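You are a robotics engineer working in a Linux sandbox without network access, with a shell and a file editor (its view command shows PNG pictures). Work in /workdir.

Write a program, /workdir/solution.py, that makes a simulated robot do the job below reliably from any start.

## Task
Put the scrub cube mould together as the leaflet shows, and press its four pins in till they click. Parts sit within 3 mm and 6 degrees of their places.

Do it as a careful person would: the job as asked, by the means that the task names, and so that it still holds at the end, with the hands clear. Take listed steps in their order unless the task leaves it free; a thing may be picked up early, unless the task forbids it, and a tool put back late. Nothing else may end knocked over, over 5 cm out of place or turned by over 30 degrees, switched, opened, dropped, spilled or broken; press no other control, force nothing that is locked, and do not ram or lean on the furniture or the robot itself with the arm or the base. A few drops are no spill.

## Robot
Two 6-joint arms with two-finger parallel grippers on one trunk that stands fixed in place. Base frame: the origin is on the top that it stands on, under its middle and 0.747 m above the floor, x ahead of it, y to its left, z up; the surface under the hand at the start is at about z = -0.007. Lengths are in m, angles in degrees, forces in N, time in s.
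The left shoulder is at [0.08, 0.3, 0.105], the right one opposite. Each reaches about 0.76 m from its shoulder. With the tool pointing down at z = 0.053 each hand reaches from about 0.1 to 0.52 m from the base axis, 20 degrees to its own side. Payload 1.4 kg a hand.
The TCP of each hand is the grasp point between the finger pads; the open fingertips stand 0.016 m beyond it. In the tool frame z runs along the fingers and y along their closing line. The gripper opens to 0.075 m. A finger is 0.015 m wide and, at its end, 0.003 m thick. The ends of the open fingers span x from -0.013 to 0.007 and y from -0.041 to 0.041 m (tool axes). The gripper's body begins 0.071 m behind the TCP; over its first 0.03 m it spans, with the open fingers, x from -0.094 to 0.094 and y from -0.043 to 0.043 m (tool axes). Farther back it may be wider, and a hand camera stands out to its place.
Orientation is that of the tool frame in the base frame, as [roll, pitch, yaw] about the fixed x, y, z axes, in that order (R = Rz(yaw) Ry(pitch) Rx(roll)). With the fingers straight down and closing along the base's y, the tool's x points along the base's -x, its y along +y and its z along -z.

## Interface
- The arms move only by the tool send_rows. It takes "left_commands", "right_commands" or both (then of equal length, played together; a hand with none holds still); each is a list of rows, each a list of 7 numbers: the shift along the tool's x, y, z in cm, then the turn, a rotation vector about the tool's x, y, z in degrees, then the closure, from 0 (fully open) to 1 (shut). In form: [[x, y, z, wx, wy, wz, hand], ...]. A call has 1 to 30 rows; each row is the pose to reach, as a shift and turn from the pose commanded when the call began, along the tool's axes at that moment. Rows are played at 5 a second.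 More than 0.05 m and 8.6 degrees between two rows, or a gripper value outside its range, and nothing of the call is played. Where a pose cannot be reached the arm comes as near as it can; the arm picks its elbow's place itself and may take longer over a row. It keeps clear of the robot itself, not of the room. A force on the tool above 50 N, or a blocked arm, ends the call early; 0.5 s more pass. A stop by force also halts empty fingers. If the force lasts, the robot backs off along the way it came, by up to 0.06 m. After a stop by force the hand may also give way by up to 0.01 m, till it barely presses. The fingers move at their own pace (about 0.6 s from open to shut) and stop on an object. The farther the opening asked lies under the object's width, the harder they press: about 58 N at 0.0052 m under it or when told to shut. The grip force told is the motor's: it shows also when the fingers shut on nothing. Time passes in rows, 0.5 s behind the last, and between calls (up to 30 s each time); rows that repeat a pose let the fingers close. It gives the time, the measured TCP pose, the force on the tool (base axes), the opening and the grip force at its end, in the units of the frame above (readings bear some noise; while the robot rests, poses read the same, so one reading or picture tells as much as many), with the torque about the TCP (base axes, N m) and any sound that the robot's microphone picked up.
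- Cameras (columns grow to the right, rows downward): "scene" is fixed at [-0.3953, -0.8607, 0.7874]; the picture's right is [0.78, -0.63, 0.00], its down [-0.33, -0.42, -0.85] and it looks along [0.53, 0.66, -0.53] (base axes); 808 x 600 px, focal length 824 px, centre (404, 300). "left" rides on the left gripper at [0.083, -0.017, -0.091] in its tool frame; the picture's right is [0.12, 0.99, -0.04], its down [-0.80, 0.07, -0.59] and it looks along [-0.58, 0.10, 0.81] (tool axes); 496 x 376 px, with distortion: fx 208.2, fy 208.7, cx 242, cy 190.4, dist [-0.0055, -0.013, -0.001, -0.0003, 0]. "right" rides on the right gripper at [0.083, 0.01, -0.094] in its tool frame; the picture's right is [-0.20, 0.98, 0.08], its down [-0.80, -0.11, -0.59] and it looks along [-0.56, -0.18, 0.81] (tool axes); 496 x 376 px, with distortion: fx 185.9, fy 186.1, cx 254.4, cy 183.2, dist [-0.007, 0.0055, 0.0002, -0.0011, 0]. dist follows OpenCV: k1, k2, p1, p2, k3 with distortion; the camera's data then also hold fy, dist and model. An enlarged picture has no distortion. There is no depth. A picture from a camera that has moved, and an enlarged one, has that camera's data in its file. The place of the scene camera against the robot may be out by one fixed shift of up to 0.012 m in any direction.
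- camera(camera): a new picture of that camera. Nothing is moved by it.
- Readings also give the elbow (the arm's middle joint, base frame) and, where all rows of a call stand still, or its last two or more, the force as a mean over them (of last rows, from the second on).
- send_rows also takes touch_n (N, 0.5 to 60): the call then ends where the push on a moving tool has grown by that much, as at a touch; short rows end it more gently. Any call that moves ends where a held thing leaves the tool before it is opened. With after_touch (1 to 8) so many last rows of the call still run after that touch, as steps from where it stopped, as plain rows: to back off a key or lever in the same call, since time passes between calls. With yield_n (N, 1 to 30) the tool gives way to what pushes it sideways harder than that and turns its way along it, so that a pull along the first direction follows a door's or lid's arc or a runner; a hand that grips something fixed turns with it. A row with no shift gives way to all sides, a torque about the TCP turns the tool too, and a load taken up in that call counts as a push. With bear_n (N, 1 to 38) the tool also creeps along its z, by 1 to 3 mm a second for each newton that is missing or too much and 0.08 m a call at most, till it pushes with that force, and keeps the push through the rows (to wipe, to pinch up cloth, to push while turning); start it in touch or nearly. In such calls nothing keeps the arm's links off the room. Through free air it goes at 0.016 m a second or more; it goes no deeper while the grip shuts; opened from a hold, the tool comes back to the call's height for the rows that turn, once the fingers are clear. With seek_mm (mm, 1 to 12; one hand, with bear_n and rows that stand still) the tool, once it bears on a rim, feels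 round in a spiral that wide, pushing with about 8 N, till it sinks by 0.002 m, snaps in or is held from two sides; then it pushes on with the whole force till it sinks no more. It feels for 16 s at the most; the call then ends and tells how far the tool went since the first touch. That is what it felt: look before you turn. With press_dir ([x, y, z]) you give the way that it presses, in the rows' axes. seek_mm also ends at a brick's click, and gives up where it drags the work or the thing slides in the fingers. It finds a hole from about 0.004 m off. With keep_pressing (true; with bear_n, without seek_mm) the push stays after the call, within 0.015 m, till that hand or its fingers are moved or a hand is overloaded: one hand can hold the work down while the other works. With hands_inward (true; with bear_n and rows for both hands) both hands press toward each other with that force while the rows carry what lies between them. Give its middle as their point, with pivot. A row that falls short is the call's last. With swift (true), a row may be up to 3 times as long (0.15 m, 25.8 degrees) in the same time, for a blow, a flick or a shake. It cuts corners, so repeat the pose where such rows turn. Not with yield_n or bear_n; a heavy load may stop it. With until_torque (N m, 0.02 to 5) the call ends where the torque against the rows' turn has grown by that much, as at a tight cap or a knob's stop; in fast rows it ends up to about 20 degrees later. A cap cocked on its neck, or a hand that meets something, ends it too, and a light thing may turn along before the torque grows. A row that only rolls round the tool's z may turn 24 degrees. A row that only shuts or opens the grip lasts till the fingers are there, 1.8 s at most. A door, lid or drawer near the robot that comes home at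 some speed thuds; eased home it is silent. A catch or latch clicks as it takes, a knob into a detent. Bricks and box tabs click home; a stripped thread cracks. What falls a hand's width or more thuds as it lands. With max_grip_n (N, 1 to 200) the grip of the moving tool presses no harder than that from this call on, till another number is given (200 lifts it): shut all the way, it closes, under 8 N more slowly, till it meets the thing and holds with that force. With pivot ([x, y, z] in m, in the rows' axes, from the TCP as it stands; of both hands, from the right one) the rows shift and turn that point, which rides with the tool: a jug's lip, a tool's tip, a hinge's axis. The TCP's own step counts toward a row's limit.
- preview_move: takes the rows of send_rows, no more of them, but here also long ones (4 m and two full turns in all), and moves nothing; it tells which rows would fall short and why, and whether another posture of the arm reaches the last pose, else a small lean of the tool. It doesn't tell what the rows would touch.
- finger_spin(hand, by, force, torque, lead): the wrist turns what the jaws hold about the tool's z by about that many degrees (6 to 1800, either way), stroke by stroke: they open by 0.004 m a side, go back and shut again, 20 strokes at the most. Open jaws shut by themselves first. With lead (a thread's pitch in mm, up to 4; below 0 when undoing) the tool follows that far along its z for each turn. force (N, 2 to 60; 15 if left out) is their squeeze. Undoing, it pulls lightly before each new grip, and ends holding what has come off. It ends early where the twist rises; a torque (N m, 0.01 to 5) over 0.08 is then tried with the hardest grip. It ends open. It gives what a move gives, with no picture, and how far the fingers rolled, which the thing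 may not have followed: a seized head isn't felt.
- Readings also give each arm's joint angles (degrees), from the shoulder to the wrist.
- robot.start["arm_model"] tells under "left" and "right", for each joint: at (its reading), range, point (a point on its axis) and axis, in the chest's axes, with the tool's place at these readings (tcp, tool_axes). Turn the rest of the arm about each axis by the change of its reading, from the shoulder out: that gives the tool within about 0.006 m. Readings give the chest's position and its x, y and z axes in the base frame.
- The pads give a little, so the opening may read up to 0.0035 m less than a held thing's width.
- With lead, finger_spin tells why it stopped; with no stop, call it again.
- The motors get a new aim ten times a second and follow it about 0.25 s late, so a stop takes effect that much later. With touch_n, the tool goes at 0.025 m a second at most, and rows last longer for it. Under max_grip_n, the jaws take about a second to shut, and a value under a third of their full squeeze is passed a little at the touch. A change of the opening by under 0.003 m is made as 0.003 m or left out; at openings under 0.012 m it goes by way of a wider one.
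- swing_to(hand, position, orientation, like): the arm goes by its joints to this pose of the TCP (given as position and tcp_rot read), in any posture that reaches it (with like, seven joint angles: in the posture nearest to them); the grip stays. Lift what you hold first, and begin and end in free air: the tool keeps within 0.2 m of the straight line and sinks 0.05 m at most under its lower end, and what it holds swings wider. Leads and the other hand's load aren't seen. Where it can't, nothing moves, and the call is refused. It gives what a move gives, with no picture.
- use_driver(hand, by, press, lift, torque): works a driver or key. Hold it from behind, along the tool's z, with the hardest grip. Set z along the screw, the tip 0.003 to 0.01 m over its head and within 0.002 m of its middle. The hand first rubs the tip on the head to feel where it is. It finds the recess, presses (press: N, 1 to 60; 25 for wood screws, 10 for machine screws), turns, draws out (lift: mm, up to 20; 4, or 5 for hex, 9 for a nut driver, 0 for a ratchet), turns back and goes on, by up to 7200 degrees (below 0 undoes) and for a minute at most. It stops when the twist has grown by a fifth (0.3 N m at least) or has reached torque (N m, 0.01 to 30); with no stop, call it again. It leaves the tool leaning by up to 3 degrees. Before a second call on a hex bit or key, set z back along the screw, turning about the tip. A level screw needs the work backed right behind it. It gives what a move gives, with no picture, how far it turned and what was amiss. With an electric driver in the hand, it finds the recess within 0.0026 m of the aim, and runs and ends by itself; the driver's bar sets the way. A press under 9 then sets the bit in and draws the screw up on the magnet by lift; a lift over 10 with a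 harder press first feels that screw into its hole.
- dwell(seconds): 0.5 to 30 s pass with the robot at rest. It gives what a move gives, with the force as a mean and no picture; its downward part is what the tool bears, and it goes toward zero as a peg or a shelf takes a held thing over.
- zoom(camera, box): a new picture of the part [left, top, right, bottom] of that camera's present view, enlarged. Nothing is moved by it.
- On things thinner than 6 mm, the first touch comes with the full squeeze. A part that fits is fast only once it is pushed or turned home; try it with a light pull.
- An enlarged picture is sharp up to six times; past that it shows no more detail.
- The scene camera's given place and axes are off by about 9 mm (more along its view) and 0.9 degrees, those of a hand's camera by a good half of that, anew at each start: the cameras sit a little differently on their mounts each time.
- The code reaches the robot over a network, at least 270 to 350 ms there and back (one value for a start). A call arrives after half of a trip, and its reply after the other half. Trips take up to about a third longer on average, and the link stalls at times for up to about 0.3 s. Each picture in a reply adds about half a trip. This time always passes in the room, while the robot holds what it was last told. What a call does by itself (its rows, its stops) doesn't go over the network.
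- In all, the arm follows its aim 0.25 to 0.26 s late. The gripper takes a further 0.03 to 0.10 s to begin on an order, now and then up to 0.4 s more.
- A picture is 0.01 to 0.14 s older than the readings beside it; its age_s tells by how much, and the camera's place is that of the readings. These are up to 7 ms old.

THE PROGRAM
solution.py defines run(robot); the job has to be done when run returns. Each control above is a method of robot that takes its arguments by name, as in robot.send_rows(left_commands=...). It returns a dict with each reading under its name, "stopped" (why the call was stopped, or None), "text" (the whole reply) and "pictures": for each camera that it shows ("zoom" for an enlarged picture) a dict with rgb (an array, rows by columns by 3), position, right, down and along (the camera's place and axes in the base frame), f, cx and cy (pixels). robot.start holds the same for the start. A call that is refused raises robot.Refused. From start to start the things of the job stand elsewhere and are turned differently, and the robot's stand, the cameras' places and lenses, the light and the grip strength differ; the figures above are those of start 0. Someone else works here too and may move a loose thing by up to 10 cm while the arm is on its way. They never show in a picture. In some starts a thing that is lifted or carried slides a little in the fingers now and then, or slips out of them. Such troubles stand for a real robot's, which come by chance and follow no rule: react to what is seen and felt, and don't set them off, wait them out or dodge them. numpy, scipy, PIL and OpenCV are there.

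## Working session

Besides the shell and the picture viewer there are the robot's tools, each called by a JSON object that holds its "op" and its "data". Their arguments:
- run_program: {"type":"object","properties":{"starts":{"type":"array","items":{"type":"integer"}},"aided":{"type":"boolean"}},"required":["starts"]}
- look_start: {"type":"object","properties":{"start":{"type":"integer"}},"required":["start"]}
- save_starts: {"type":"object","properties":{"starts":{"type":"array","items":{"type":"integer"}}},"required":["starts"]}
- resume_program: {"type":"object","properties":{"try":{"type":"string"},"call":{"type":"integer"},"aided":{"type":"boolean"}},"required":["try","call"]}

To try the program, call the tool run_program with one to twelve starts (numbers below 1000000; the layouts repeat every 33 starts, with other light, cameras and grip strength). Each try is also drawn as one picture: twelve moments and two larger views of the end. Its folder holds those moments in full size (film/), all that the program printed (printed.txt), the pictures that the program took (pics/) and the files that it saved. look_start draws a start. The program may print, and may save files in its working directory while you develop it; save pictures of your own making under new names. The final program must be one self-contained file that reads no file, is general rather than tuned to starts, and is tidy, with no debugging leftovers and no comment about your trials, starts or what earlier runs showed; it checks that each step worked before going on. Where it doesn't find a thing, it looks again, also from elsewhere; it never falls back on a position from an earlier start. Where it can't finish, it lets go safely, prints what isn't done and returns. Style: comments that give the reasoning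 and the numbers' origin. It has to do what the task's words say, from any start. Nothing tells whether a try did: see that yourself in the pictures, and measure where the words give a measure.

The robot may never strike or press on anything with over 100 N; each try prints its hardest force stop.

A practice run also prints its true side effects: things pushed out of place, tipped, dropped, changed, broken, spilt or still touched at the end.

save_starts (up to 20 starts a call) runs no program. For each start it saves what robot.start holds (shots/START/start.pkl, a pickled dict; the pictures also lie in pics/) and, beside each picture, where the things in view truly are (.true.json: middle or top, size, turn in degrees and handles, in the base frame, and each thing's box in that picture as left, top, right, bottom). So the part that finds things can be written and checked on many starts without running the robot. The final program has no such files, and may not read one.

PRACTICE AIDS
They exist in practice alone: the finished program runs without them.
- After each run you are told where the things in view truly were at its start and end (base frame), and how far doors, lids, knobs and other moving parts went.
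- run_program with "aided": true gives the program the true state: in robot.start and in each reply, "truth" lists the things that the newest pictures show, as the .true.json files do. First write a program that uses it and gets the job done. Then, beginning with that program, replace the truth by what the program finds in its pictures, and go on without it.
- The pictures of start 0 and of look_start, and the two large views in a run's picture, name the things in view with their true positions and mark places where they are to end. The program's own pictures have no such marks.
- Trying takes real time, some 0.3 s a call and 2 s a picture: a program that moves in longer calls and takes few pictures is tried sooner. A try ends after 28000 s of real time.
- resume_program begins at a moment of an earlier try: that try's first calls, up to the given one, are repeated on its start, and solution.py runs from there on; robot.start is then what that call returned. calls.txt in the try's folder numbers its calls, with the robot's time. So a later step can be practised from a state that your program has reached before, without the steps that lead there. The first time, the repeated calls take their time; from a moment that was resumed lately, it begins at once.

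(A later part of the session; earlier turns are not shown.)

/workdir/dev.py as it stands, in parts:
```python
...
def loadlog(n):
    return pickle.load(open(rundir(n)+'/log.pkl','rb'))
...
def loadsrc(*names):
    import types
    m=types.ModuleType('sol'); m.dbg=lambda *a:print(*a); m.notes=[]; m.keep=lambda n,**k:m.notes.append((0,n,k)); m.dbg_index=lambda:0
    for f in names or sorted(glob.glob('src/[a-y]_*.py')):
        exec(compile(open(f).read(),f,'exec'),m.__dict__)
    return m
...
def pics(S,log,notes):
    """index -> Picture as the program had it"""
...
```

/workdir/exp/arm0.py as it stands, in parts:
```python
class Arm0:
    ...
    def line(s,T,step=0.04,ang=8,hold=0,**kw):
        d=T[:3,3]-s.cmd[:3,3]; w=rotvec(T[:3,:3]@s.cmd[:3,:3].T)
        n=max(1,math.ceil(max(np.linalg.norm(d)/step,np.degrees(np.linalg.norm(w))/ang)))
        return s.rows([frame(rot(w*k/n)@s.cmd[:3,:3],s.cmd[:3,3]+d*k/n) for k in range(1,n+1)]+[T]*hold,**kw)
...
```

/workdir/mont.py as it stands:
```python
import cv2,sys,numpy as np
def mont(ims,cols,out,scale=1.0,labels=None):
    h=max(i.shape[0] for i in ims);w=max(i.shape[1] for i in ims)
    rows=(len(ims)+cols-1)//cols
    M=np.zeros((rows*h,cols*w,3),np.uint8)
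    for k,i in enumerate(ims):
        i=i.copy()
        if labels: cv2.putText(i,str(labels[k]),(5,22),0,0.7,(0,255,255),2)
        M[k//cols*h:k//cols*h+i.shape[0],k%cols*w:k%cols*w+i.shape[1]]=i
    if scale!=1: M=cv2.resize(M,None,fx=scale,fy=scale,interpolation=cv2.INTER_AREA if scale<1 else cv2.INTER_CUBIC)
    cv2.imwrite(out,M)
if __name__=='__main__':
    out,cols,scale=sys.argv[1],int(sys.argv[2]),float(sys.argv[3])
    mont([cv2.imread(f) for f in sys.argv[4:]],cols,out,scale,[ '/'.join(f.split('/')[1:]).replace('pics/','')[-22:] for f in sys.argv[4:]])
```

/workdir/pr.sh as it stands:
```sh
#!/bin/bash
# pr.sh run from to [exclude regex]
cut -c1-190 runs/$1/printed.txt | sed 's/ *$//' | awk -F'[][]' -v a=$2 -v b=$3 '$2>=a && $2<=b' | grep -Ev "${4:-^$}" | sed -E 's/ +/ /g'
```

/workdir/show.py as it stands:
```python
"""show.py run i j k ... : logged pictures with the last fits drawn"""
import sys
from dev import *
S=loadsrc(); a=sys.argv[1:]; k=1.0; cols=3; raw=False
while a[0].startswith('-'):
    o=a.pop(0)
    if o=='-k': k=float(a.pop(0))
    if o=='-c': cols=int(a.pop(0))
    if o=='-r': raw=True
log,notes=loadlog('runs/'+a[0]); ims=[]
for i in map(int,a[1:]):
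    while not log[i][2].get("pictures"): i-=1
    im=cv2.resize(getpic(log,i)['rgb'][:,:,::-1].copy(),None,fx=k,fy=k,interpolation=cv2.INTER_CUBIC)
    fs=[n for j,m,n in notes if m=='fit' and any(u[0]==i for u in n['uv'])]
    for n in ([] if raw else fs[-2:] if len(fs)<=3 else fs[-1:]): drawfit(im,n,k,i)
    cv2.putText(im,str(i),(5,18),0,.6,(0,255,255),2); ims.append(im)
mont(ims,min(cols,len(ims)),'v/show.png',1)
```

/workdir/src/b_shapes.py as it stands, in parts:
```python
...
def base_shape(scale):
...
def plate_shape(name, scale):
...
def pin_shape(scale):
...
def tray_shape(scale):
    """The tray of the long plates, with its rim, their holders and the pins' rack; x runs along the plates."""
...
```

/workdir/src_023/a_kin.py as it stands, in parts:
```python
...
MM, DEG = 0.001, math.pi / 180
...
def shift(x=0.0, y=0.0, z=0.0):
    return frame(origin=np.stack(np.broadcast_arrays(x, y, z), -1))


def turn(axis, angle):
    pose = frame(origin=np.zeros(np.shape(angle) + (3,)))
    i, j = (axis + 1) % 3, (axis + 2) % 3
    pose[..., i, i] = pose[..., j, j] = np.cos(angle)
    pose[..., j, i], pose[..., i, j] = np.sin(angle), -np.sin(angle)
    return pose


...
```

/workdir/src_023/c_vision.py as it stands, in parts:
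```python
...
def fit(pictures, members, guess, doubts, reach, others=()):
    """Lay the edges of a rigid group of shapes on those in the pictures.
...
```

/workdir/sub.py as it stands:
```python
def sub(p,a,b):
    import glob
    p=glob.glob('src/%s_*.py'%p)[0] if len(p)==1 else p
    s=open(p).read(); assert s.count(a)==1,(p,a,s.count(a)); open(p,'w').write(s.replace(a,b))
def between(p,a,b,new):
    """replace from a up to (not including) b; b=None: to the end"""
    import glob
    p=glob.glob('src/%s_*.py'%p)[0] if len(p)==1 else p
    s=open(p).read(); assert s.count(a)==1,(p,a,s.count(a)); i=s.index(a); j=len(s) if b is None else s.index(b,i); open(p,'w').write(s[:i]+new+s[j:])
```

View /workdir/runs/024_start27/film.png

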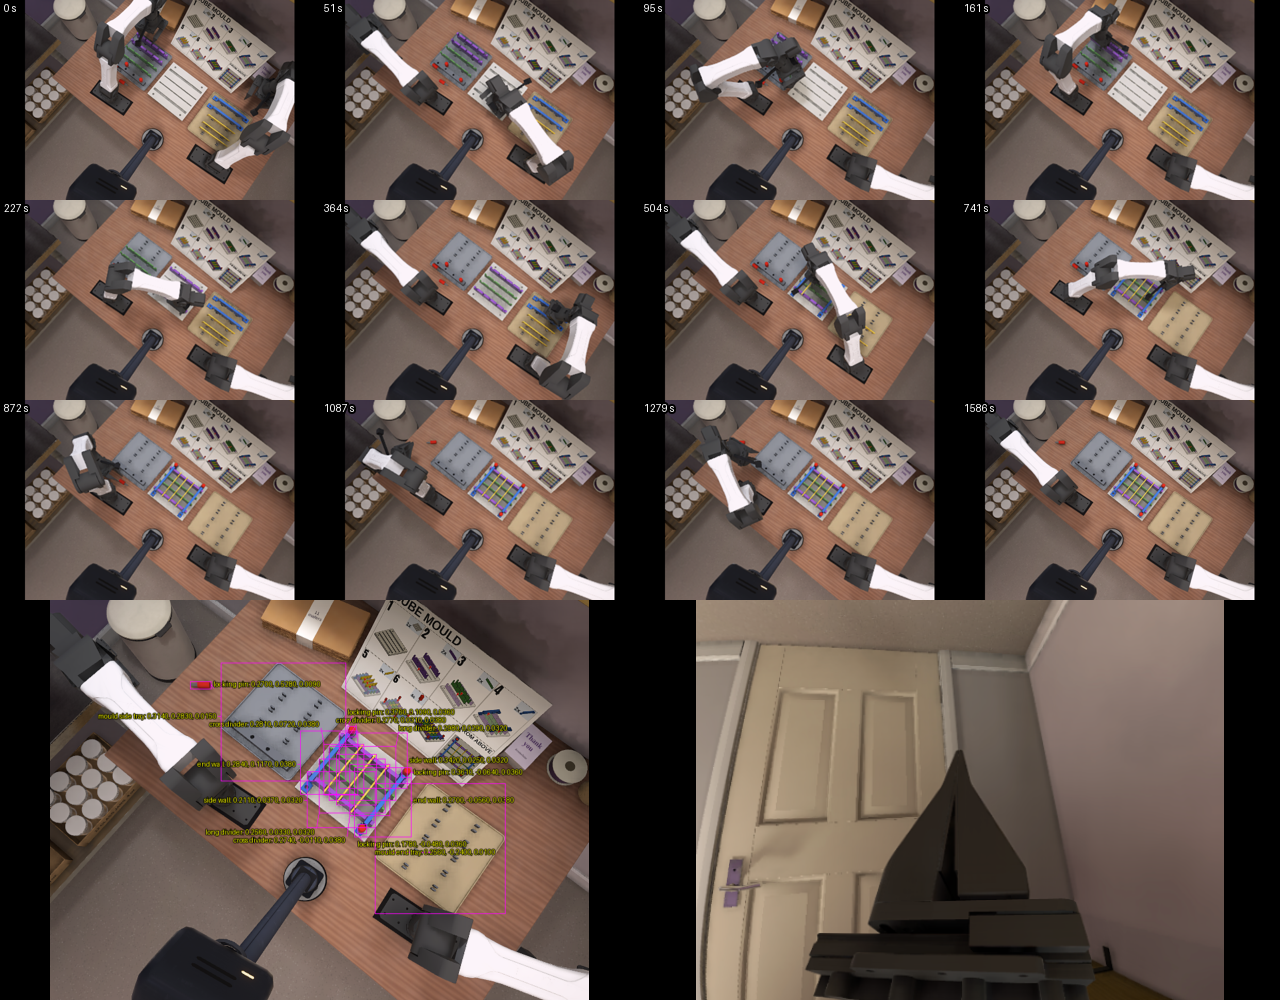

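```bash
cd /workdir && python3 - <<'E'
import sys; sys.path.insert(0,'.')
from dev import *
log,notes=loadlog('runs/024_start27')
for i in (526,538,547,563,578,593,613,619,629,649):
    r=log[i][2]
    if 'left_position' in r: print(i,r['left_position'],r['left_joint angles'],r['left_elbow'],r['left_force'],(r['stopped'] or '')[30:90])
print(log[538][2]['text'][-900:])
E
ls runs/024_start27/film
```

```text
526 [0.2998, 0.484, 0.0177] [-53.3, 19.9, 0.0, 111.1, 63.6, 47.2, -108.2] [0.1262, 0.388, 0.353] [-2.8, -0.4, 8.1] 
538 [0.247, 0.4949, 0.1441] [-80.1, 4.3, 0.0, 117.3, 80.2, 43.7, 93.3] [0.067, 0.339, 0.3678] [0.6, 0.3, 0.7] the arm was blocked; the commanded pose is now the measured 
547 [0.3181, 0.4621, 0.0636] [-12.5, 25.4, 0.0, 98.2, 73.9, 113.8, -61.0] [0.1901, 0.3292, 0.344] [-2.8, -0.9, 0.3] 
563 [0.2072, 0.4953, 0.1297] [-90.2, 3.1, 0.0, 122.7, 78.3, 45.3, 79.8] [0.0599, 0.3339, 0.3692] [0.3, -1.7, 0.3] the arm was blocked; the commanded pose is now the measured 
578 [0.2107, 0.4806, 0.1243] [-87.1, 3.0, 0.0, 122.2, 78.4, 48.8, 72.9] [0.0619, 0.3342, 0.3689] [-0.3, -0.6, -0.2] the arm was blocked; the commanded pose is now the measured 
593 [0.2027, 0.5151, 0.1328] [-91.6, 2.9, 0.0, 120.9, 79.1, 45.0, 94.9] [0.0592, 0.3331, 0.369] [-0.6, -1.3, 0.9] the arm was blocked; the commanded pose is now the measured 
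613 [0.2023, 0.4989, 0.1418] [-92.0, 3.4, 0.0, 120.8, 80.0, 43.5, 70.7] [0.0592, 0.336, 0.3691] [0.2, -0.5, 0.2] the arm was blocked (forearm on something outside); the comm
619 [0.2155, 0.4892, 0.1417] [-87.9, 3.4, 0.0, 120.4, 80.4, 44.1, 72.0] [0.0609, 0.336, 0.3689] [-0.1, 1.0, -0.6] the arm was blocked; the commanded pose is now the measured 
629 [0.2095, 0.4938, 0.1464] [-90.4, 3.0, 0.0, 120.9, 79.5, 41.9, 66.3] [0.06, 0.334, 0.3689] [-0.6, -0.7, 0.2] the arm was blocked; the commanded pose is now the measured 
649 [0.1993, 0.5111, 0.1259] [-91.5, 3.3, 0.0, 121.0, 79.9, 47.5, 96.4] [0.0589, 0.3351, 0.3691] [0.7, -1.6, -0.9] the arm was blocked (forearm on something outside); the comm
sition: [0.247, 0.4949, 0.1441]
left_tcp_rot: [147.6, -40.5, 15.0]
left_force: [0.6, 0.3, 0.7]
left_wrist_torque: [0.02, -0.01, 0.03]
left_gripper_width: 0.0184
left_grip_force: 0.0
left_joint angles: [-80.1, 4.3, 0.0, 117.3, 80.2, 43.7, 93.3]
left_elbow: [0.067, 0.339, 0.3678]
right_position: [0.1229, -0.536, 0.2298]
right_tcp_rot: [179.4, 30.8, 102.2]
right_force: [-0.2, 0.1, -0.2]
right_wrist_torque: [0.0, 0.02, -0.01]
right_gripper_width: 0.0
right_grip_force: 41.9
right_joint angles: [-74.9, -20.0, 0.0, 99.0, 70.2, 90.9, 2.5]
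right_elbow: [0.0421, -0.2321, 0.353]
left joints allow a turn about the tool's z of: [220.0, -20.0]
the left forearm leant on something, up to 19 N
chest position: [0.0001, 0.0001, 0.1049]
chest axes: [[1.0, 0.0, 0.0], [0.0, 1.0, 0.0], [0.0, 0.0, 1.0]]
stops so far: 1
stopped in row 9 (left hand): the arm was blocked; the commanded pose is now the measured one
00_0s.png
01_51s.png
02_95s.png
03_161s.png
04_227s.png
05_364s.png
06_504s.png
07_741s.png
08_872s.png
09_1087s.png
10_1279s.png
11_1586s.png
```

```bash
cd /workdir && python3 - <<'E'
import pickle,cv2,numpy as np
ims=[]
for n in (27,29,6,20):
    s=pickle.load(open(f'shots/{n}/start.pkl','rb')); p=s['pictures']['scene']; im=cv2.resize(p['rgb'][:,:,::-1],(606,450)); ims.append(im); print(n,p['position'])
cv2.imwrite('v/sc.png',np.vstack([np.hstack(ims[:2]),np.hstack(ims[2:])]))
E
grep -l "leant on" runs/*/calls.txt | head; python3 - <<'E'
import sys,glob; sys.path.insert(0,'.')
from dev import *
for r in sorted(glob.glob('runs/02[1-4]_*')):
    try: log,notes=loadlog(r)
    except Exception as e: continue
    o=[(i,l) for i,c in enumerate(log) for l in c[2].get('text','').split('\n') if 'leant' in l]
    if o: print(r,len(o),o[:2])
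E
```

```text
27 [ 0.007  -0.0135  1.0405]
29 [-0.2598 -0.361   0.7238]
6 [ 0.0683 -0.4977  0.863 ]
20 [-0.0376 -0.7174  1.1302]
runs/024_start27 12 [(538, 'the left forearm leant on something, up to 19 N'), (563, 'the left forearm leant on something, up to 13 N')]
```

View /workdir/v/sc.png

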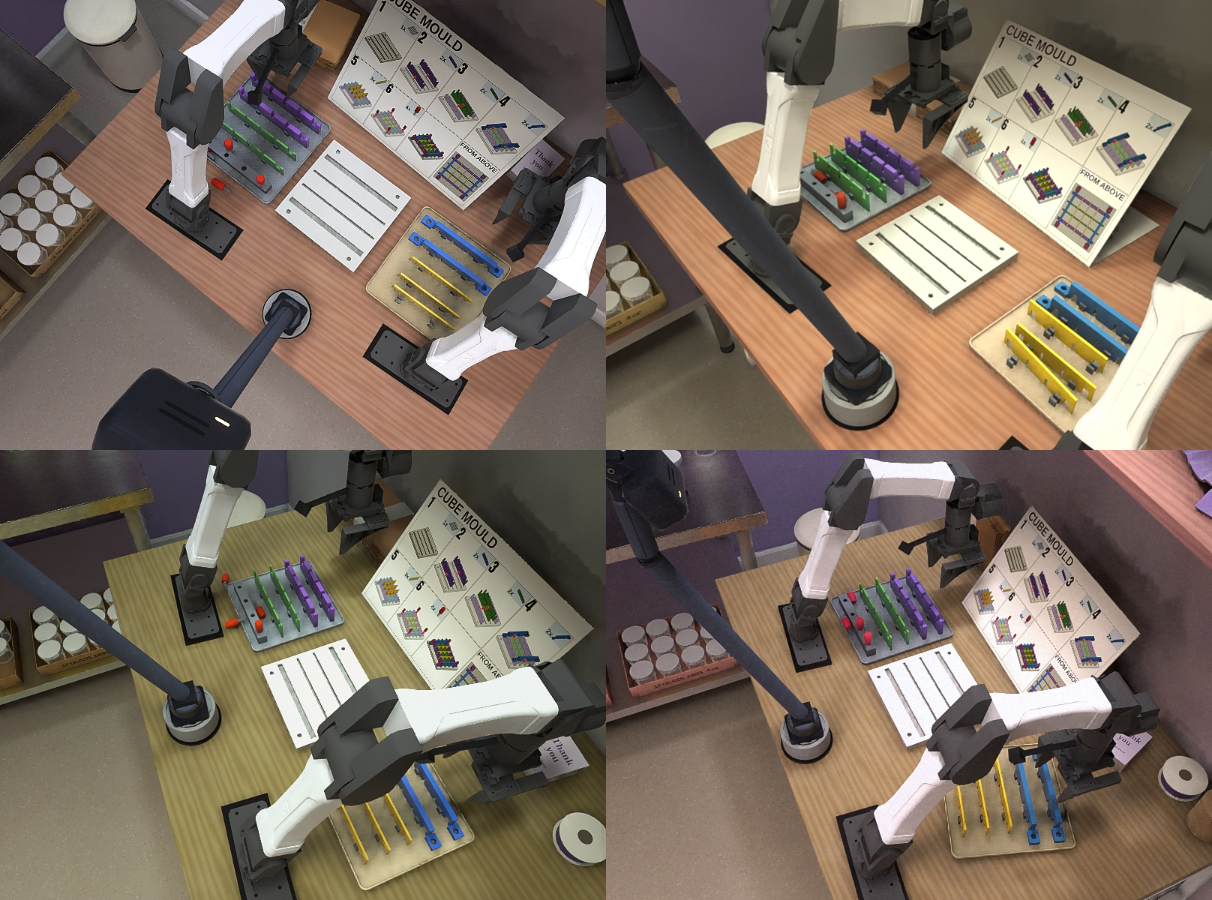

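```bash
cd /workdir && python3 - <<'E'
import pickle,cv2,numpy as np
np.set_printoptions(precision=3,suppress=True)
def hit(p,u,v,z):
    d=np.array(p['along'])+np.array(p['right'])*(u-p['cx'])/p['f']+np.array(p['down'])*(v-p['cy'])/p['f']; o=np.array(p['position']); return o+d*(z-o[2])/d[2]
for n,c,t in ((27,(77,93),(65,160)),(6,(152,38),(105,112)),(20,(159,62),(110,128)),(29,None,(16,177))):
    p=pickle.load(open(f'shots/{n}/start.pkl','rb'))['pictures']['scene']; h,w=p['rgb'].shape[:2]; k=np.array([w/606,h/450])
    print(n,'table corner',hit(p,*(k*t),-.007),[hit(p,*(k*c),z) for z in (.12,.15,.18)] if c else '')
# rectified top views at z=0.15 and z=0 for a number of starts
ims=[]
for n in range(0,33):
    p=pickle.load(open(f'shots/{n}/start.pkl','rb'))['pictures']['scene']
    x,y=np.meshgrid(np.arange(.75,-.3,-.01),np.arange(1.0,-.9,-.01),indexing='ij'); P=np.stack([x,y,0*x-.007],-1)-p['position']
    zc=P@p['along']; u=P@p['right']/zc*p['f']+p['cx']; v=P@p['down']/zc*p['f']+p['cy']; u[zc<0]=-1
    im=cv2.remap(cv2.GaussianBlur(p['rgb'][:,:,::-1],(0,0),2),u.astype('f'),v.astype('f'),1); im=cv2.resize(im,None,fx=1.3,fy=1.3)
    for yy in (.6,-.6): cv2.line(im,(int((1-yy)*130),0),(int((1-yy)*130),200),(0,255,0))
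    cv2.line(im,(0,int(.75*130)),(300,int(.75*130)),(0,255,0)); cv2.putText(im,str(n),(2,14),0,.5,(255,255,255)); ims.append(im)
ims+=[0*im]*2
cv2.imwrite('v/sc2.png',np.vstack([np.hstack(ims[i:i+5]) for i in range(0,35,5)]))
E
```

```text
27 table corner [-0.011  0.653 -0.007] [array([0.125, 0.644, 0.12 ]), array([0.122, 0.623, 0.15 ]), array([0.118, 0.601, 0.18 ])]
6 table corner [-0.142  0.517 -0.007] [array([0.019, 0.594, 0.12 ]), array([0.021, 0.55 , 0.15 ]), array([0.023, 0.506, 0.18 ])]
20 table corner [-0.141  0.578 -0.007] [array([0.025, 0.64 , 0.12 ]), array([0.023, 0.6  , 0.15 ]), array([0.021, 0.559, 0.18 ])]
29 table corner [ 0.002  0.761 -0.007] 
```

View /workdir/v/sc2.png

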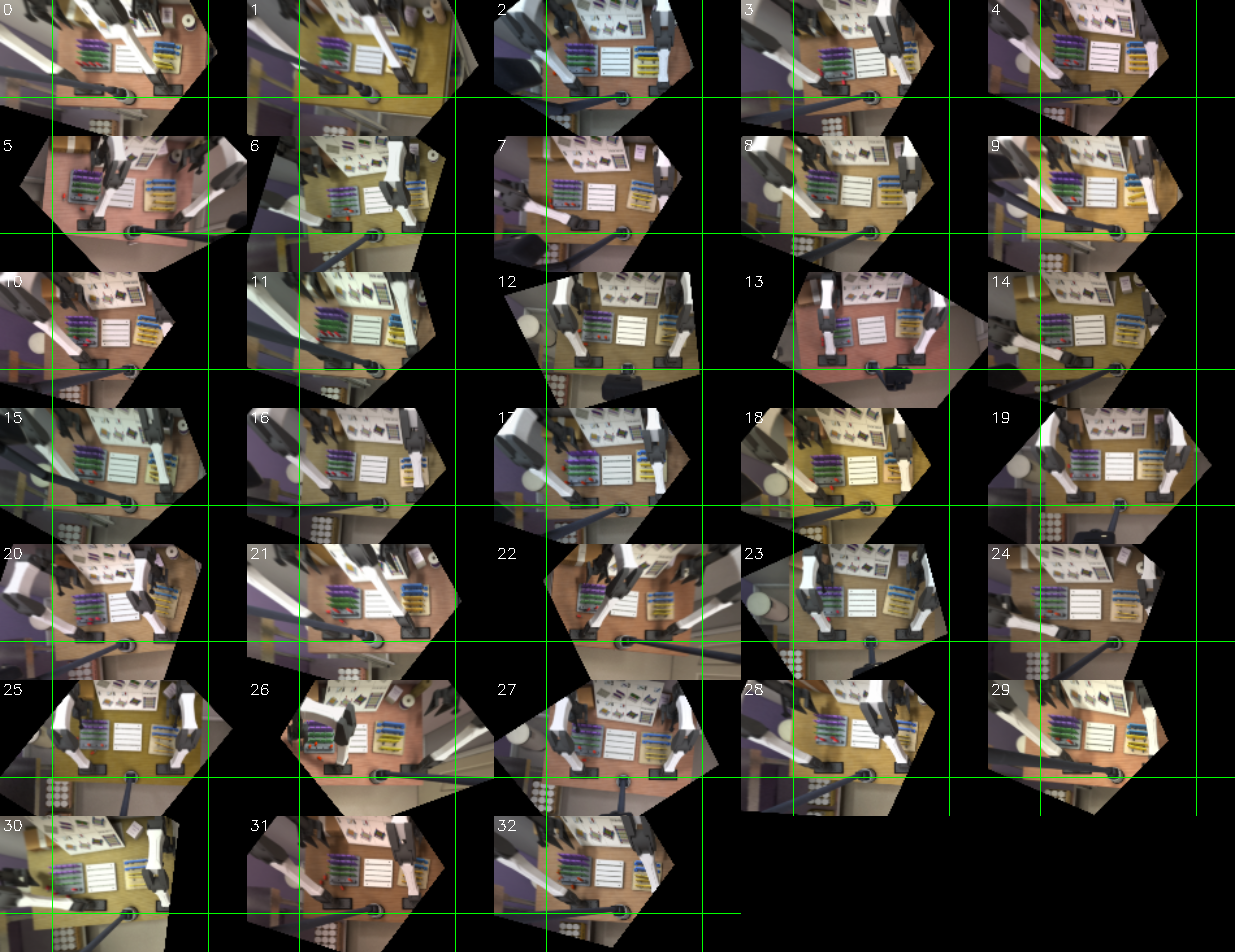

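```bash
cd /workdir && python3 - <<'E'
from sub import *
between('e','''# What stands in the same place at every start''','''

def gripper_spheres''','''# Boxes (pose, low corner, high corner) that hold the room's fittings however the robot stands: the post between the
# arms, the higher table on the left, and a leaning wall in front of the leaflet and the other things at the back.
FIXTURES = [(shift(), (-0.3, -0.055, -0.1), (0.055, 0.055, 1.0)), (shift(), (-1, 0.53, -0.1), (0.16, 1, 0.17)),
            (shift(x=0.47) @ turn(Y, 25 * DEG), (0, -1, -0.1), (0.5, 1, 0.6))]
''')
E
./pr.sh 024_start29 330 660 "steer|mould|push|rises|  plate|held|  at" | cut -c1-170; cat tr.py | head -30
```

```text
[361] MOVE pin left -0.5 [236.32 306.74 34.54] lean 10 w 17 [0. 0.] [-79.78 84.57 34.06] [-0.17 0. -0.99]
[363] refit [-1.48 -1.7 2.47 0.11 0.12 5.22] 0.83
[365] refit [ 0.09 0.39 0.38 0.2 0.09 -2.31] 0.92
[367] straddle over 27 away 0.0 [ 0.09 -0.93 -0.98] [-0.4 -1.7 3. ]
[368] gripped 16.299999999999997 [-0.3 -1.46 -1.48 -0.09 -0.28 0.45]
[370] DELIVER -0.0
[400] MOVE pin left -11.2 [274.24 425.22 5.5 ] lean 90 w 8 [0. 0.] [-428.47 -13.69 -9.52] [-0.02 -0. -1. ]
[403] refit [-3.44 0.21 3.14 -0.15 0.07 -0.18] 0.85
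[405] refit [ 0.03 -0.11 1.39 -0.05 0.09 -0.01] 0.83
[408] straddle over 14 away -1.9 [0.55 1.45 0.5 ] [ 0.3 -0.7 2.1]
[410] gripped 6.7 [-0.95 0.71 -0.93 -0. -0.43 0.06]
[412] DELIVER -inf
[412] LAY -5.6 [314.26 545.22 2.99] [-0.94 0.35 0. ]
[416] laid [-1.05 0.76 2.02] [2.9 2. 4.3]
[419] MOVE pin left -6.1 [314.26 545.22 2.99] lean 58 w 17 [0. 0.] [ 79.78 -84.57 34.06] [ 0.53 -0. -0.85]
[422] refit [-1.14 2.38 3.82 -0.19 -0.46 0.59] 0.94
[424] refit [-0.03 -0.01 0.56 -0.02 -0.28 0.19] 0.93
[425] straddle over 22 away 0.0 [-1.11 1.91 2.04] [-1.6 0.8 4.5]
[428] gripped 16.299999999999997 [ 0.3 1.71 1.86 0.7 -0.25 0.43]
[430] DELIVER -0.0
[459] deeper [ 4.12 0.94 -3.07] [ 0. 0.7 10. ]
[483] MOVE pin left -16.1 [259.47 344.85 8.19] lean 90 w 49 [0. 0.] [-417.02 10.61 -8.79] [ 0. 0.02 -1. ]
[485] refit [-2.01 -0.26 0.65 0.1 -0.01 0.43] 0.81
[487] refit [ 0.25 -0.34 0.95 -0.1 0.01 0.19] 0.88
[491] straddle over 18 away -0.1 [ 3.16 0.68 -0.58] [-0.1 0.4 1.2]
[493] gripped 47.699999999999996 [-0.28 -0.7 -2.59 0.14 0.32 -0.05]
[495] DELIVER -inf
[495] LAY -7.5 [327.23 533.21 2.99] [ 0.42 -0.91 0. ]
[499] laid [-0.49 0.04 1.64] [-1.5 -0.2 3.1]
[502] MOVE pin left -5.7 [327.23 533.21 2.99] lean 62 w 17 [0. 0.] [79.78 84.57 34.06] [ 0.47 -0. -0.88]
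[504] refit [ 2.82 0.79 1.75 -0.78 -0.26 -0.83] 0.91
[506] refit [-0.7 0.95 0.34 -0.3 -0.01 -0.03] 0.91
[507] straddle over 22 away 0.0 [1.34 0.33 2.02] [-0.6 -0.8 2.6]
[510] gripped 15.9 [-3.47 -1.19 2.26 1.04 0.55 -0.04]
[512] DELIVER -1.6
[573] deeper [ 0.51 0.59 -3.87] [-1.2 0.2 9.6]
[593] STOP stopped in row 2 (right hand): the force on the tool passed its limit at 50 N (the readings are from after the stop); the commanded pose is now the measured on
[593] SETBACK the right arm was stopped: stopped in row 2 (right hand): the force on the tool passed its limit at 50 N (the readings are from after the stop); the command
[653] SETBACK no pin is to be seen
"""tr.py run [name] [from to]: changes of the true poses, by call"""
import sys
from dev import *
log,notes=loadlog('runs/'+sys.argv[1]); name=sys.argv[2] if len(sys.argv)>2 else ''
a,b=(int(sys.argv[3]),int(sys.argv[4])) if len(sys.argv)>4 else (0,9999)
seen=set()
for i,l in enumerate(log):
    for t in l[2].get('truth',[]):
        k=(t['name'],tuple(t['centre']),t.get('tilt'))
        if name in t['name'] and k not in seen:
            seen.add(k)
            if a<=i<=b: print(i,t['name'],t['centre'],'yaw',t.get('yaw'),'tilt',t.get('tilt'),t.get('foot_top_z'))
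```

```bash
cd /workdir && ./pr.sh 024_start20 470 560 "steer|mould|push|rises|  plate|held|  at" | cut -c1-190; grep "^\[500\] STOP" runs/024_start20/printed.txt | cut -c1-700
```

```text
[495] SHOVE pin right -26.0 [162.96 286.05 7.96] [170.82 166.31 7.96] [ 0. 0.71 -0.71]
[499] refit [1.63 1.53 0.41 2.62 0.15 1.19] 0.95
[500] STOP None ['right hand out of reach, approached as far as the arm can: row 3 (row 3: the arm would meet the other arm; short by 0.008 m and 1.0 degrees)', "right joints allow a turn ab
[500] SETBACK the right arm was stopped: out of reach
[504] SETBACK it found no way there; nothing moved
[522] pin [163.9 286.97 7.33] [ 0.09 -1. 0.03] [0.68 0.85] [0.78 1.13] miss 0.6
[522] SHOVE pin left -30.3 [163.9 286.97 7.33] [156.07 376.62 7.33] [-0.25 0.26 -0.93]
[524] refit [-0.44 0.88 1.4 0.17 -0.01 0.57] 0.94
[526] refit [ 0. -0.55 0.94 -0.17 -0.08 -0.13] 0.91
[528] straddle over 12 away -1.5 [-0.28 0.25 -1.61] [-0.3 1.8 1.8]
[529] shoved [ 3.15 -10.42 -3.48] [ 1.4 -4.1 0. ]
[538] pin [165.18 358.09 6.55] [-0.01 -1. -0. ] [0.6 0.89] [0.68 1.06] miss 0.0
[538] MOVE pin left -12.3 [165.18 358.09 6.55] lean 90 w 8 [0. 0.] [-447.85 29.33 -4.55] [-0. -0. -1.]
[540] refit [ 0.52 -1.24 1.18 0.02 -0.04 0.05] 0.92
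[542] refit [-0.18 -0.09 0.04 0.04 0.02 -0.08] 0.96
[547] straddle over 14 away 0.4 [-0.87 1.05 15.52] [-2.7 5. 24.1]
[549] refit [-0.04 0.24 0.1 0.02 0.01 0.08] 0.95
[554] straddle over 14 away 0.4 [-1.04 0.52 15.49] [-3.4 2.5 20.8]
[556] refit [ 0.02 -0.41 0.18 -0.09 0.04 -0.09] 0.97
[560] straddle over 14 away 0.4 [-2.63 -0.98 4.83] [-0.5 1.4 8.5]
[500] STOP None ['right hand out of reach, approached as far as the arm can: row 3 (row 3: the arm would meet the other arm; short by 0.008 m and 1.0 degrees)', "right joints allow a turn about the tool's z of: [60.0, 0.0]"]
```

```bash
cd /workdir && python3 tr.py 024_start1 cross 150 300 | head; python3 tr.py 024_start20 "side tray" 400 620; python3 tr.py 024_start29 "pin" 0 620 | tail -22; ./pr.sh 024_start29 512 600 "steer|mould|  plate|held"; cat src/c_vision.py
```

```text
227 cross divider [0.225, -0.211, 0.019] yaw 79.0 tilt 0 [0.002, 0.035]
228 cross divider [0.222, -0.211, 0.068] yaw 79.0 tilt 0 [0.051, 0.085]
233 cross divider [0.221, -0.211, 0.117] yaw 79.0 tilt 0 [0.1, 0.134]
234 cross divider [0.192, -0.524, 0.199] yaw -55.0 tilt 7 [0.174, 0.224]
235 cross divider [0.14, -0.557, 0.211] yaw -75.0 tilt 9 [0.184, 0.239]
236 cross divider [0.14, -0.558, 0.211] yaw -75.0 tilt 9 [0.184, 0.239]
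290 cross divider [0.247, -0.263, 0.086] yaw 58.0 tilt 3 [0.067, 0.106]
291 cross divider [0.22, -0.228, 0.067] yaw 78.0 tilt 3 [0.047, 0.088]
293 cross divider [0.22, -0.229, 0.031] yaw 78.0 tilt 3 [0.011, 0.051]
296 cross divider [0.221, -0.229, 0.019] yaw 79.0 tilt 0 [0.002, 0.035]
441 mould side tray [0.275, 0.289, 0.007] yaw -84.0 tilt 0 [-0.008, 0.022]
529 mould side tray [0.276, 0.314, 0.007] yaw -91.0 tilt 0 [-0.008, 0.022]
539 locking pin [0.362, 0.034, 0.054] yaw 166.0 tilt 2 [0.03, 0.079]
542 locking pin [0.362, 0.033, 0.054] yaw 166.0 tilt 2 [0.03, 0.079]
545 locking pin [0.362, 0.033, 0.052] yaw 166.0 tilt 2 [0.028, 0.077]
548 locking pin [0.369, 0.029, 0.05] yaw 166.0 tilt 2 [0.025, 0.074]
551 locking pin [0.368, 0.031, 0.05] yaw 166.0 tilt 2 [0.026, 0.075]
554 locking pin [0.364, 0.035, 0.051] yaw 166.0 tilt 3 [0.026, 0.076]
557 locking pin [0.366, 0.035, 0.054] yaw 167.0 tilt 2 [0.029, 0.079]
560 locking pin [0.366, 0.033, 0.054] yaw 166.0 tilt 2 [0.029, 0.079]
563 locking pin [0.364, 0.032, 0.054] yaw 166.0 tilt 2 [0.029, 0.079]
566 locking pin [0.363, 0.034, 0.052] yaw 166.0 tilt 2 [0.027, 0.077]
569 locking pin [0.363, 0.034, 0.053] yaw 166.0 tilt 3 [0.028, 0.077]
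570 locking pin [0.366, 0.033, 0.044] yaw 166.0 tilt 3 [0.019, 0.069]
573 locking pin [0.366, 0.033, 0.036] yaw 166.0 tilt 3 [0.011, 0.061]
576 locking pin [0.366, 0.034, 0.037] yaw 166.0 tilt 1 [0.012, 0.061]
588 locking pin [0.366, 0.034, 0.036] yaw 166.0 tilt 1 [0.012, 0.061]
589 locking pin [0.366, 0.035, 0.036] yaw 166.0 tilt 1 [0.012, 0.061]
591 locking pin [0.198, 0.042, 0.031] yaw 170.0 tilt 0 [0.006, 0.055]
591 locking pin [0.366, 0.035, 0.035] yaw 166.0 tilt 1 [0.01, 0.059]
592 locking pin [0.199, 0.042, 0.032] yaw 170.0 tilt 1 [0.008, 0.057]
592 locking pin [0.366, 0.035, 0.034] yaw 166.0 tilt 2 [0.01, 0.059]
592 locking pin [0.373, 0.192, 0.03] yaw -27.0 tilt 1 [0.006, 0.055]
593 locking pin [0.366, 0.035, 0.031] yaw 166.0 tilt 1 [0.006, 0.055]
[512] DELIVER -1.6
[535] at [ 2.1 -6.82 10.61] [-0.3 0.3 3.8]
[550] at [ 2.43 -6.92 10.35] [-1.3 -5.6 7. ]
[572] at [ 1.59 -1.01 4.92] [-1.5 0.3 4. ]
[573] deeper [ 0.51 0.59 -3.87] [-1.2 0.2 9.6]
[588] push 4 [-1.48 -1.88 -9.28] [3.2 3.6 4.7] None
[589] push 8 [-1.8 -0.4 -9.47] [-0.9 -1.6 6.7] None
[590] push 12 [ 0.5 -0.79 -9.77] [-0.9 -0.7 12.3] None
[591] push 16 [ -0.9 -1.13 -10.67] [-6.1 -4.8 13.3] None
[592] push 20 [ -1.54 0.44 -11.62] [ 1.2 1.4 20.3] None
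[593] STOP stopped in row 2 (right hand): the force on the tool passed its limit at 50 N (the readings are from after the stop); the commanded pose is now the measured one ["right joints all
[593] SETBACK the right arm was stopped: stopped in row 2 (right hand): the force on the tool passed its limit at 50 N (the readings are from after the stop); the commanded pose is now the m


# ---------------------------------------------------------------- pictures

def colour_strength(rgb, colour):
    """Grows with the light on a face of this colour, and is nil on other colours."""
    r, g, b = rgb[..., 0], rgb[..., 1], rgb[..., 2]
    if colour == "any":
        strength = 20 * np.sqrt(rgb + 10)
    elif colour == "white":
        strength = (r + g + b) / 3 - 0.7 * (rgb.max(-1) - rgb.min(-1))
    elif colour == "black":
        strength = 255 - rgb.max(-1)
    elif colour == "purple":
        strength = np.minimum(b - g, 4 * (r - g))
    elif colour == "green":
        strength = g - np.maximum(r, b)
    elif colour == "blue":
        strength = np.minimum(b - r, 4 * np.minimum(g - r, b - g))
    elif colour == "yellow":
        strength = np.minimum(g, 3 * r - 2 * g) - b
    else:
        strength = r - g - np.abs(g - b)
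    return np.maximum(strength, 0)


class Picture:
    def __init__(self, data, gains=(1, 1, 1)):
        self.rgb = data["rgb"].astype(np.float32) * np.float32(gains)
        self.size = np.array(self.rgb.shape[1::-1])
        self.f, self.centre = data["f"], np.array([data["cx"], data["cy"]]) - 0.5
        axes = np.c_[data["right"], data["down"], data["along"]]
        self.pose = frame(Rotation.from_matrix(axes).as_matrix(), data["position"])
        self.hidden = np.zeros(self.rgb.shape[:2], np.uint8)
        self.maps = {}
        self.index = dbg_index()

    def strength(self, colour, blur=0.6):
        if (colour, blur) not in self.maps:
            self.maps[colour, blur] = colour_strength(cv2.GaussianBlur(self.rgb, (0, 0), blur), colour)
        return self.maps[colour, blur]

    def pixels(self, in_camera):
        return in_camera[..., :2] / np.maximum(in_camera[..., 2:], 0.005) * self.f + self.centre

    def project(self, points):
        return self.pixels(apply(inv(self.pose), points))

    def ray(self, uv):
        return unit(self.pose[:3, :3] @ np.r_[(np.asarray(uv) - self.centre) / self.f, 1.0])

    def hide(self, in_camera, margin):
        """Mark what a convex piece of the gripper covers; the fingertips are about 0.13 m from the camera."""
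        hull = cv2.convexHull(np.int32(self.pixels(in_camera).round()))
        cv2.fillConvexPoly(self.hidden, hull, 1)
        cv2.polylines(self.hidden, [hull], True, 1, round(2 * margin / 0.13 * self.f) + 1)

    def shows(self, uv, margin=3):
        inside = np.all((uv > margin) & (uv < self.size - 1 - margin), -1)
        at = np.clip(uv, 0, self.size - 1).round().astype(int)
        return inside & (self.hidden[at[..., 1], at[..., 0]] == 0)


def sample(image, uv):
    flat = np.float32(uv).reshape(-1, uv.shape[-2], 2)
    values = cv2.remap(image, flat, None, cv2.INTER_LINEAR, borderMode=cv2.BORDER_REPLICATE)
    return values.reshape(uv.shape[:-1] + image.shape[2:])


def blocked(eyes, points, boxes):
    """Which sight lines to the points, from one eye or from one each, pass through one of the boxes."""
    rays, eyes = points - eyes, np.reshape(eyes, (-1, 1, 3))
    rays = np.where(np.abs(rays) < 1e-9, 1e-9, rays)[:, None]
    a, b = (boxes[:, 0] + 0.2 * MM - eyes) / rays, (boxes[:, 1] - 0.2 * MM - eyes) / rays
    enter, leave = np.minimum(a, b).max(2), np.maximum(a, b).min(2)
    return np.any((enter < leave) & (enter < 1) & (leave > 0), 1)


class Outline:
    """The edge points of a shape that a picture should show, with the way in which its colour falls off at each."""

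    def __init__(self, picture, shape, pose, others=()):
        self.picture, self.colour = picture, shape.colour
        eye = apply(inv(pose), picture.pose[:3, 3])
        sight = eye - shape.points
        front1, front2 = (shape.n1 * sight).sum(1) > 0, (shape.n2 * sight).sum(1) > 0
        # Light comes from above: of two visible faces the one that looks more upward is the brighter.
        brighter = (shape.n1 - shape.n2) @ pose[Z, :3]
        convex = (shape.into1 * shape.n2).sum(1) < 0
        crease = (shape.n1 * shape.n2).sum(1) < 0.75 if shape.name == "pin" else np.abs(brighter) > 0.5
        use = np.where(front1 & front2, crease, (front1 | front2) & convex)
        points = apply(pose, shape.points)
        index = np.flatnonzero(use & picture.shows(picture.project(points)))
        index = index[~blocked(eye, shape.points[index], shape.boxes)]
        for other, other_pose in others:
            # Other parts are taken a little thick, as an edge right beside one can't be told from that part's own.
            boxes = other.boxes + np.array([[-MM], [MM]]) * (other.name != "base")
            index = index[~blocked(apply(inv(other_pose), picture.pose[:3, 3]), apply(inv(other_pose), points[index]), boxes)]
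        self.points, points = shape.points[index], points[index]
        self.uv = picture.project(points)
        into = np.where(np.where(front1 & front2, brighter > 0, front1)[:, None], shape.into1, shape.into2)
        along, into = (picture.project(points + MM * way[index] @ pose[:3, :3].T) - self.uv for way in (shape.along, into))
        normals = unit(along[:, ::-1] * (1, -1))
        self.normals = normals * np.where((normals * into).sum(1) > 0, -1, 1)[:, None]

    def match(self, reach):
        """Look up to reach pixels across each edge for the place where the colour falls off most."""
        self.found = np.zeros(len(self.uv), bool)
        self.target = np.zeros(len(self.uv))
        if len(self.uv) < 5:
            return self
        step = 0.5 if reach <= 6 else 1.0
        offsets = np.arange(-reach - 2 * step, reach + 2.1 * step, step)
        # A pin is glossy and its shaft grey, so once its red has been found, any change of colour marks its edges.
        glossy = self.colour == "red" and reach <= 6
        image = self.picture.strength("any", 0.9) if glossy else self.picture.strength(self.colour, 0.6 if reach <= 6 else 1.2)
        profile = sample(image, self.uv[:, None] + offsets[:, None] * self.normals[:, None])
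        fall = (profile[:, :-2] - profile[:, 2:]) / (2 * step)
        fall = norm(fall) - 1 if glossy else fall
        middle, offsets = fall[:, 1:-1], offsets[2:-2]
        peaks = np.where((middle >= fall[:, :-2]) & (middle >= fall[:, 2:]), middle, 0)
        best = (peaks * np.exp(-0.7 * (offsets / reach) ** 2)).argmax(1)
        rows = np.arange(len(best))
        a, b, c = fall[rows, best], peaks[rows, best], fall[rows, best + 2]
        shift = offsets[best] + step * np.clip(0.5 * (c - a) / np.maximum(2 * b - a - c, 1e-6), -0.5, 0.5)
        self.found = b > max(2.5, 0.12 * np.percentile(b, 85))
        self.target = (self.uv * self.normals).sum(1) + shift
        return self

    def misses(self, pose):
        """Pixels by which the matched edges are missed with the shape at this pose."""
        return ((self.picture.project(apply(pose, self.points)) * self.normals).sum(1) - self.target)[self.found]


# Pixels. Neighbouring points of an edge err alike, so each counts for less than its own scatter of 0.3 would say.
EDGE_NOISE = 1.2


def fit(pictures, members, guess, doubts, reach, others=()):
    """Lay the edges of a rigid group of shapes on those in the pictures.

    members and others are lists of (shape, pose), the members' poses in the group's frame; others only hide things.
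    doubts tells how far the guess may be out along and about its own axes (mm, degrees), reach how far from the
    guess edges are looked for (mm). Gives the group's pose and the share of its edges that were found there.
    """
    # A seventh unknown is the part of a pixel by which blur and shading make every outline too wide or too narrow.
    prior = np.diag(np.r_[doubts * np.repeat([MM, DEG], 3), 0.5] ** -2.0)
    pixels = reach * MM * max(picture.f / norm(picture.pose[:3, 3] - guess[:3, 3]) for picture in pictures)
    reaches = [*np.geomspace(max(pixels, 3), 2.5, 2 + round(2 * math.log(max(pixels, 3) / 2.5))), 2.5]
    x = np.zeros(7)
    for pixels in reaches:
        placed = [(shape, guess @ motion(x) @ offset) for shape, offset in members]
        outlines = [(Outline(picture, *placed[i], [*placed[:i], *placed[i + 1:], *others]).match(pixels), members[i][1])
                    for picture in pictures for i in range(len(members))]

        def misses(x):
            pose = guess @ motion(x)
            return np.concatenate([outline.misses(pose @ offset) for outline, offset in outlines]) + x[6]

        for _ in range(3):
            missed = misses(x)
            slopes = np.stack([(misses(x + step) - missed) / 1e-6 for step in 1e-6 * np.eye(7)])
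            weighted = slopes / (1 + (2.5 * missed / pixels) ** 2) ** 2 / EDGE_NOISE ** 2
            x -= np.linalg.solve(weighted @ slopes.T + prior, weighted @ missed + prior @ x)
    keep("fit", x=x, guess=guess, doubts=doubts, reach=reach, members=[(s.name, p) for s, p in members], others=[(s.name, p) for s, p in others], uv=[(o.picture.index, np.float32(o.uv), o.found) for o, _ in outlines])
    return guess @ motion(x), np.sum(1 / (1 + (misses(x) / 1.4) ** 4)) / max(20, sum(len(outline.uv) for outline, _ in outlines))


def best_of(fits):
    return max(fits, key=lambda result: result[1])


def best_fit(pictures, shape, guesses, doubts, reach, others=()):
    return best_of(fit(pictures, [Part(shape, np.eye(4))], guess, doubts, reach, others) for guess in guesses)


def fit_near(pictures, members, guess, doubts, reach, others=()):
    """A fit that, while poor, is begun again from places all round, for as long as that makes it better."""
    best = fit(pictures, members, guess, doubts, reach, others)
    while best[1] < 0.8:
        guesses = guess @ frame(origin=reach * MM * np.r_[np.eye(3), -np.eye(3)])
        guess, share = best_of(fit(pictures, members, near, doubts, reach, others) for near in guesses)
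        if share < best[1] + 0.02:
            break
        best = guess, share
    return best


SIGHT = 0.43  # farther off than this, a divider is under two pixels thick
TABLE = ((0.0, -0.6), (0.46, 0.8))  # the part of the table that the arms reach, short of the leaflet


def on_table(points):
    return np.all((points[..., :2] > TABLE[0]) & (points[..., :2] < TABLE[1]), -1)


def sweep(picture, image, height, pitch, yaws, respond, least, count):
    """Search a level plane of the table for a pattern, at these yaws.

    respond gets the image laid on the plane, pitch apart and NaN where unseen, and scores each place. Gives the best
    places that score more than least and lie well apart, as (score, pose).
    """
    seen = np.where(picture.hidden > 0, np.nan, image).astype(np.float32)
    table = grid(np.arange(TABLE[0][X], TABLE[1][X], 0.02), np.arange(TABLE[0][Y], TABLE[1][Y], 0.02), [height]).T
    table = table[picture.shows(picture.project(table))]
    peaks = []
    for yaw in yaws if len(table) else ():
        corners = apply(turn(Z, -yaw), table)
        plane = turn(Z, yaw) @ frame(origin=corners.min(0) - (0.02, 0.02, 0))
        to_camera = (inv(picture.pose) @ plane)[:3, [X, Y, 3]] * (pitch, pitch, 1)
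        to_pixels = np.array([[picture.f, 0, picture.centre[0]], [0, picture.f, picture.centre[1]], [0, 0, 1]]) @ to_camera
        size = ((np.ptp(corners[:, :2], axis=0) + 0.04) / pitch).astype(int)
        scores = respond(cv2.warpPerspective(seen, to_pixels, size, flags=cv2.INTER_LINEAR | cv2.WARP_INVERSE_MAP,
                                             borderValue=math.nan))
        rows, columns = np.nonzero((scores == cv2.dilate(scores, np.ones((9, 25)))) & (scores > least))
        places = apply(plane, np.c_[columns, rows, 0 * rows] * pitch)
        peaks += zip(scores[rows, columns][on_table(places)], places[on_table(places)], itertools.repeat(yaw))
    best = []
    for score, place, yaw in sorted(peaks, key=lambda peak: -peak[0]):
        if len(best) < count and all(np.any(np.abs(apply(inv(pose), place)[:2]) > (0.11, 0.008)) for _, pose in best):
            best.append((score, shift(*place) @ turn(Z, yaw)))
    return best
```

```bash
cd /workdir && python3 show.py -k 0.62 -c 2 024_start1 221 223 && python3 - <<'E'
import sys; sys.path.insert(0,'.')
from dev import *
S=loadsrc(); np.set_printoptions(precision=1,suppress=True); S.keep=lambda *a,**k:None
log,notes=loadlog('runs/024_start1'); P=pics(S,log,notes); sc=[n for j,m,n in notes if m=='state'][-1]['job']['unit']/S.MM
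def sh(n): return S.base_shape(sc) if n=='base' else S.tray_shape(sc) if n=='tray' else S.pin_shape(sc) if n=='pin' else S.plate_shape(n,sc)
for j,m,k in notes:
    if m=='fit' and j in(221,223):
        p,s=S.fit([P[j]],[(sh(n),q) for n,q in k['members']],k['guess'],k['doubts'],k['reach'],[(sh(n),q) for n,q in k['others']]); print(j,k['guess'][:2,3]*1000,p[:2,3]*1000,'%.2f'%s)
E
```

```text
221 [ 228.5 -209.3] [ 223.6 -214.1] 0.83
221 [ 235.3 -210.7] [ 234.6 -217.4] 0.03
221 [ 221.6 -207.9] [ 223.6 -213.7] 0.83
221 [ 218.8 -237.5] [ 216.6 -249.4] 0.85
221 [ 220.4 -229.6] [ 220.5 -229.6] 0.83
221 [ 221.9 -221.8] [ 223.5 -214.8] 0.83
221 [ 223.5 -213.9] [ 223.7 -213.9] 0.83
221 [ 225.1 -206.1] [ 224.1 -211.9] 0.83
221 [ 226.7 -198.3] [ 225.8 -204. ] 0.83
221 [ 228.3 -190.4] [ 227.4 -195.8] 0.77
223 [ 216.4 -250.1] [ 214.8 -252.9] 0.53
223 [ 218.3 -250.5] [ 214.6 -253.4] 0.53
223 [ 214.4 -249.7] [ 214.6 -253.6] 0.55
223 [ 209.6 -279.2] [ 210.5 -273.1] 0.53
223 [ 211.2 -271.4] [ 211.6 -266.8] 0.54
223 [ 212.8 -263.5] [ 213.9 -256.5] 0.57
223 [ 214.4 -255.7] [ 214.2 -255.2] 0.55
223 [ 215.9 -247.8] [ 214.8 -253. ] 0.54
223 [ 217.5 -240. ] [ 218.8 -233. ] 0.54
223 [ 219.1 -232.2] [ 219.4 -230.1] 0.55
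```

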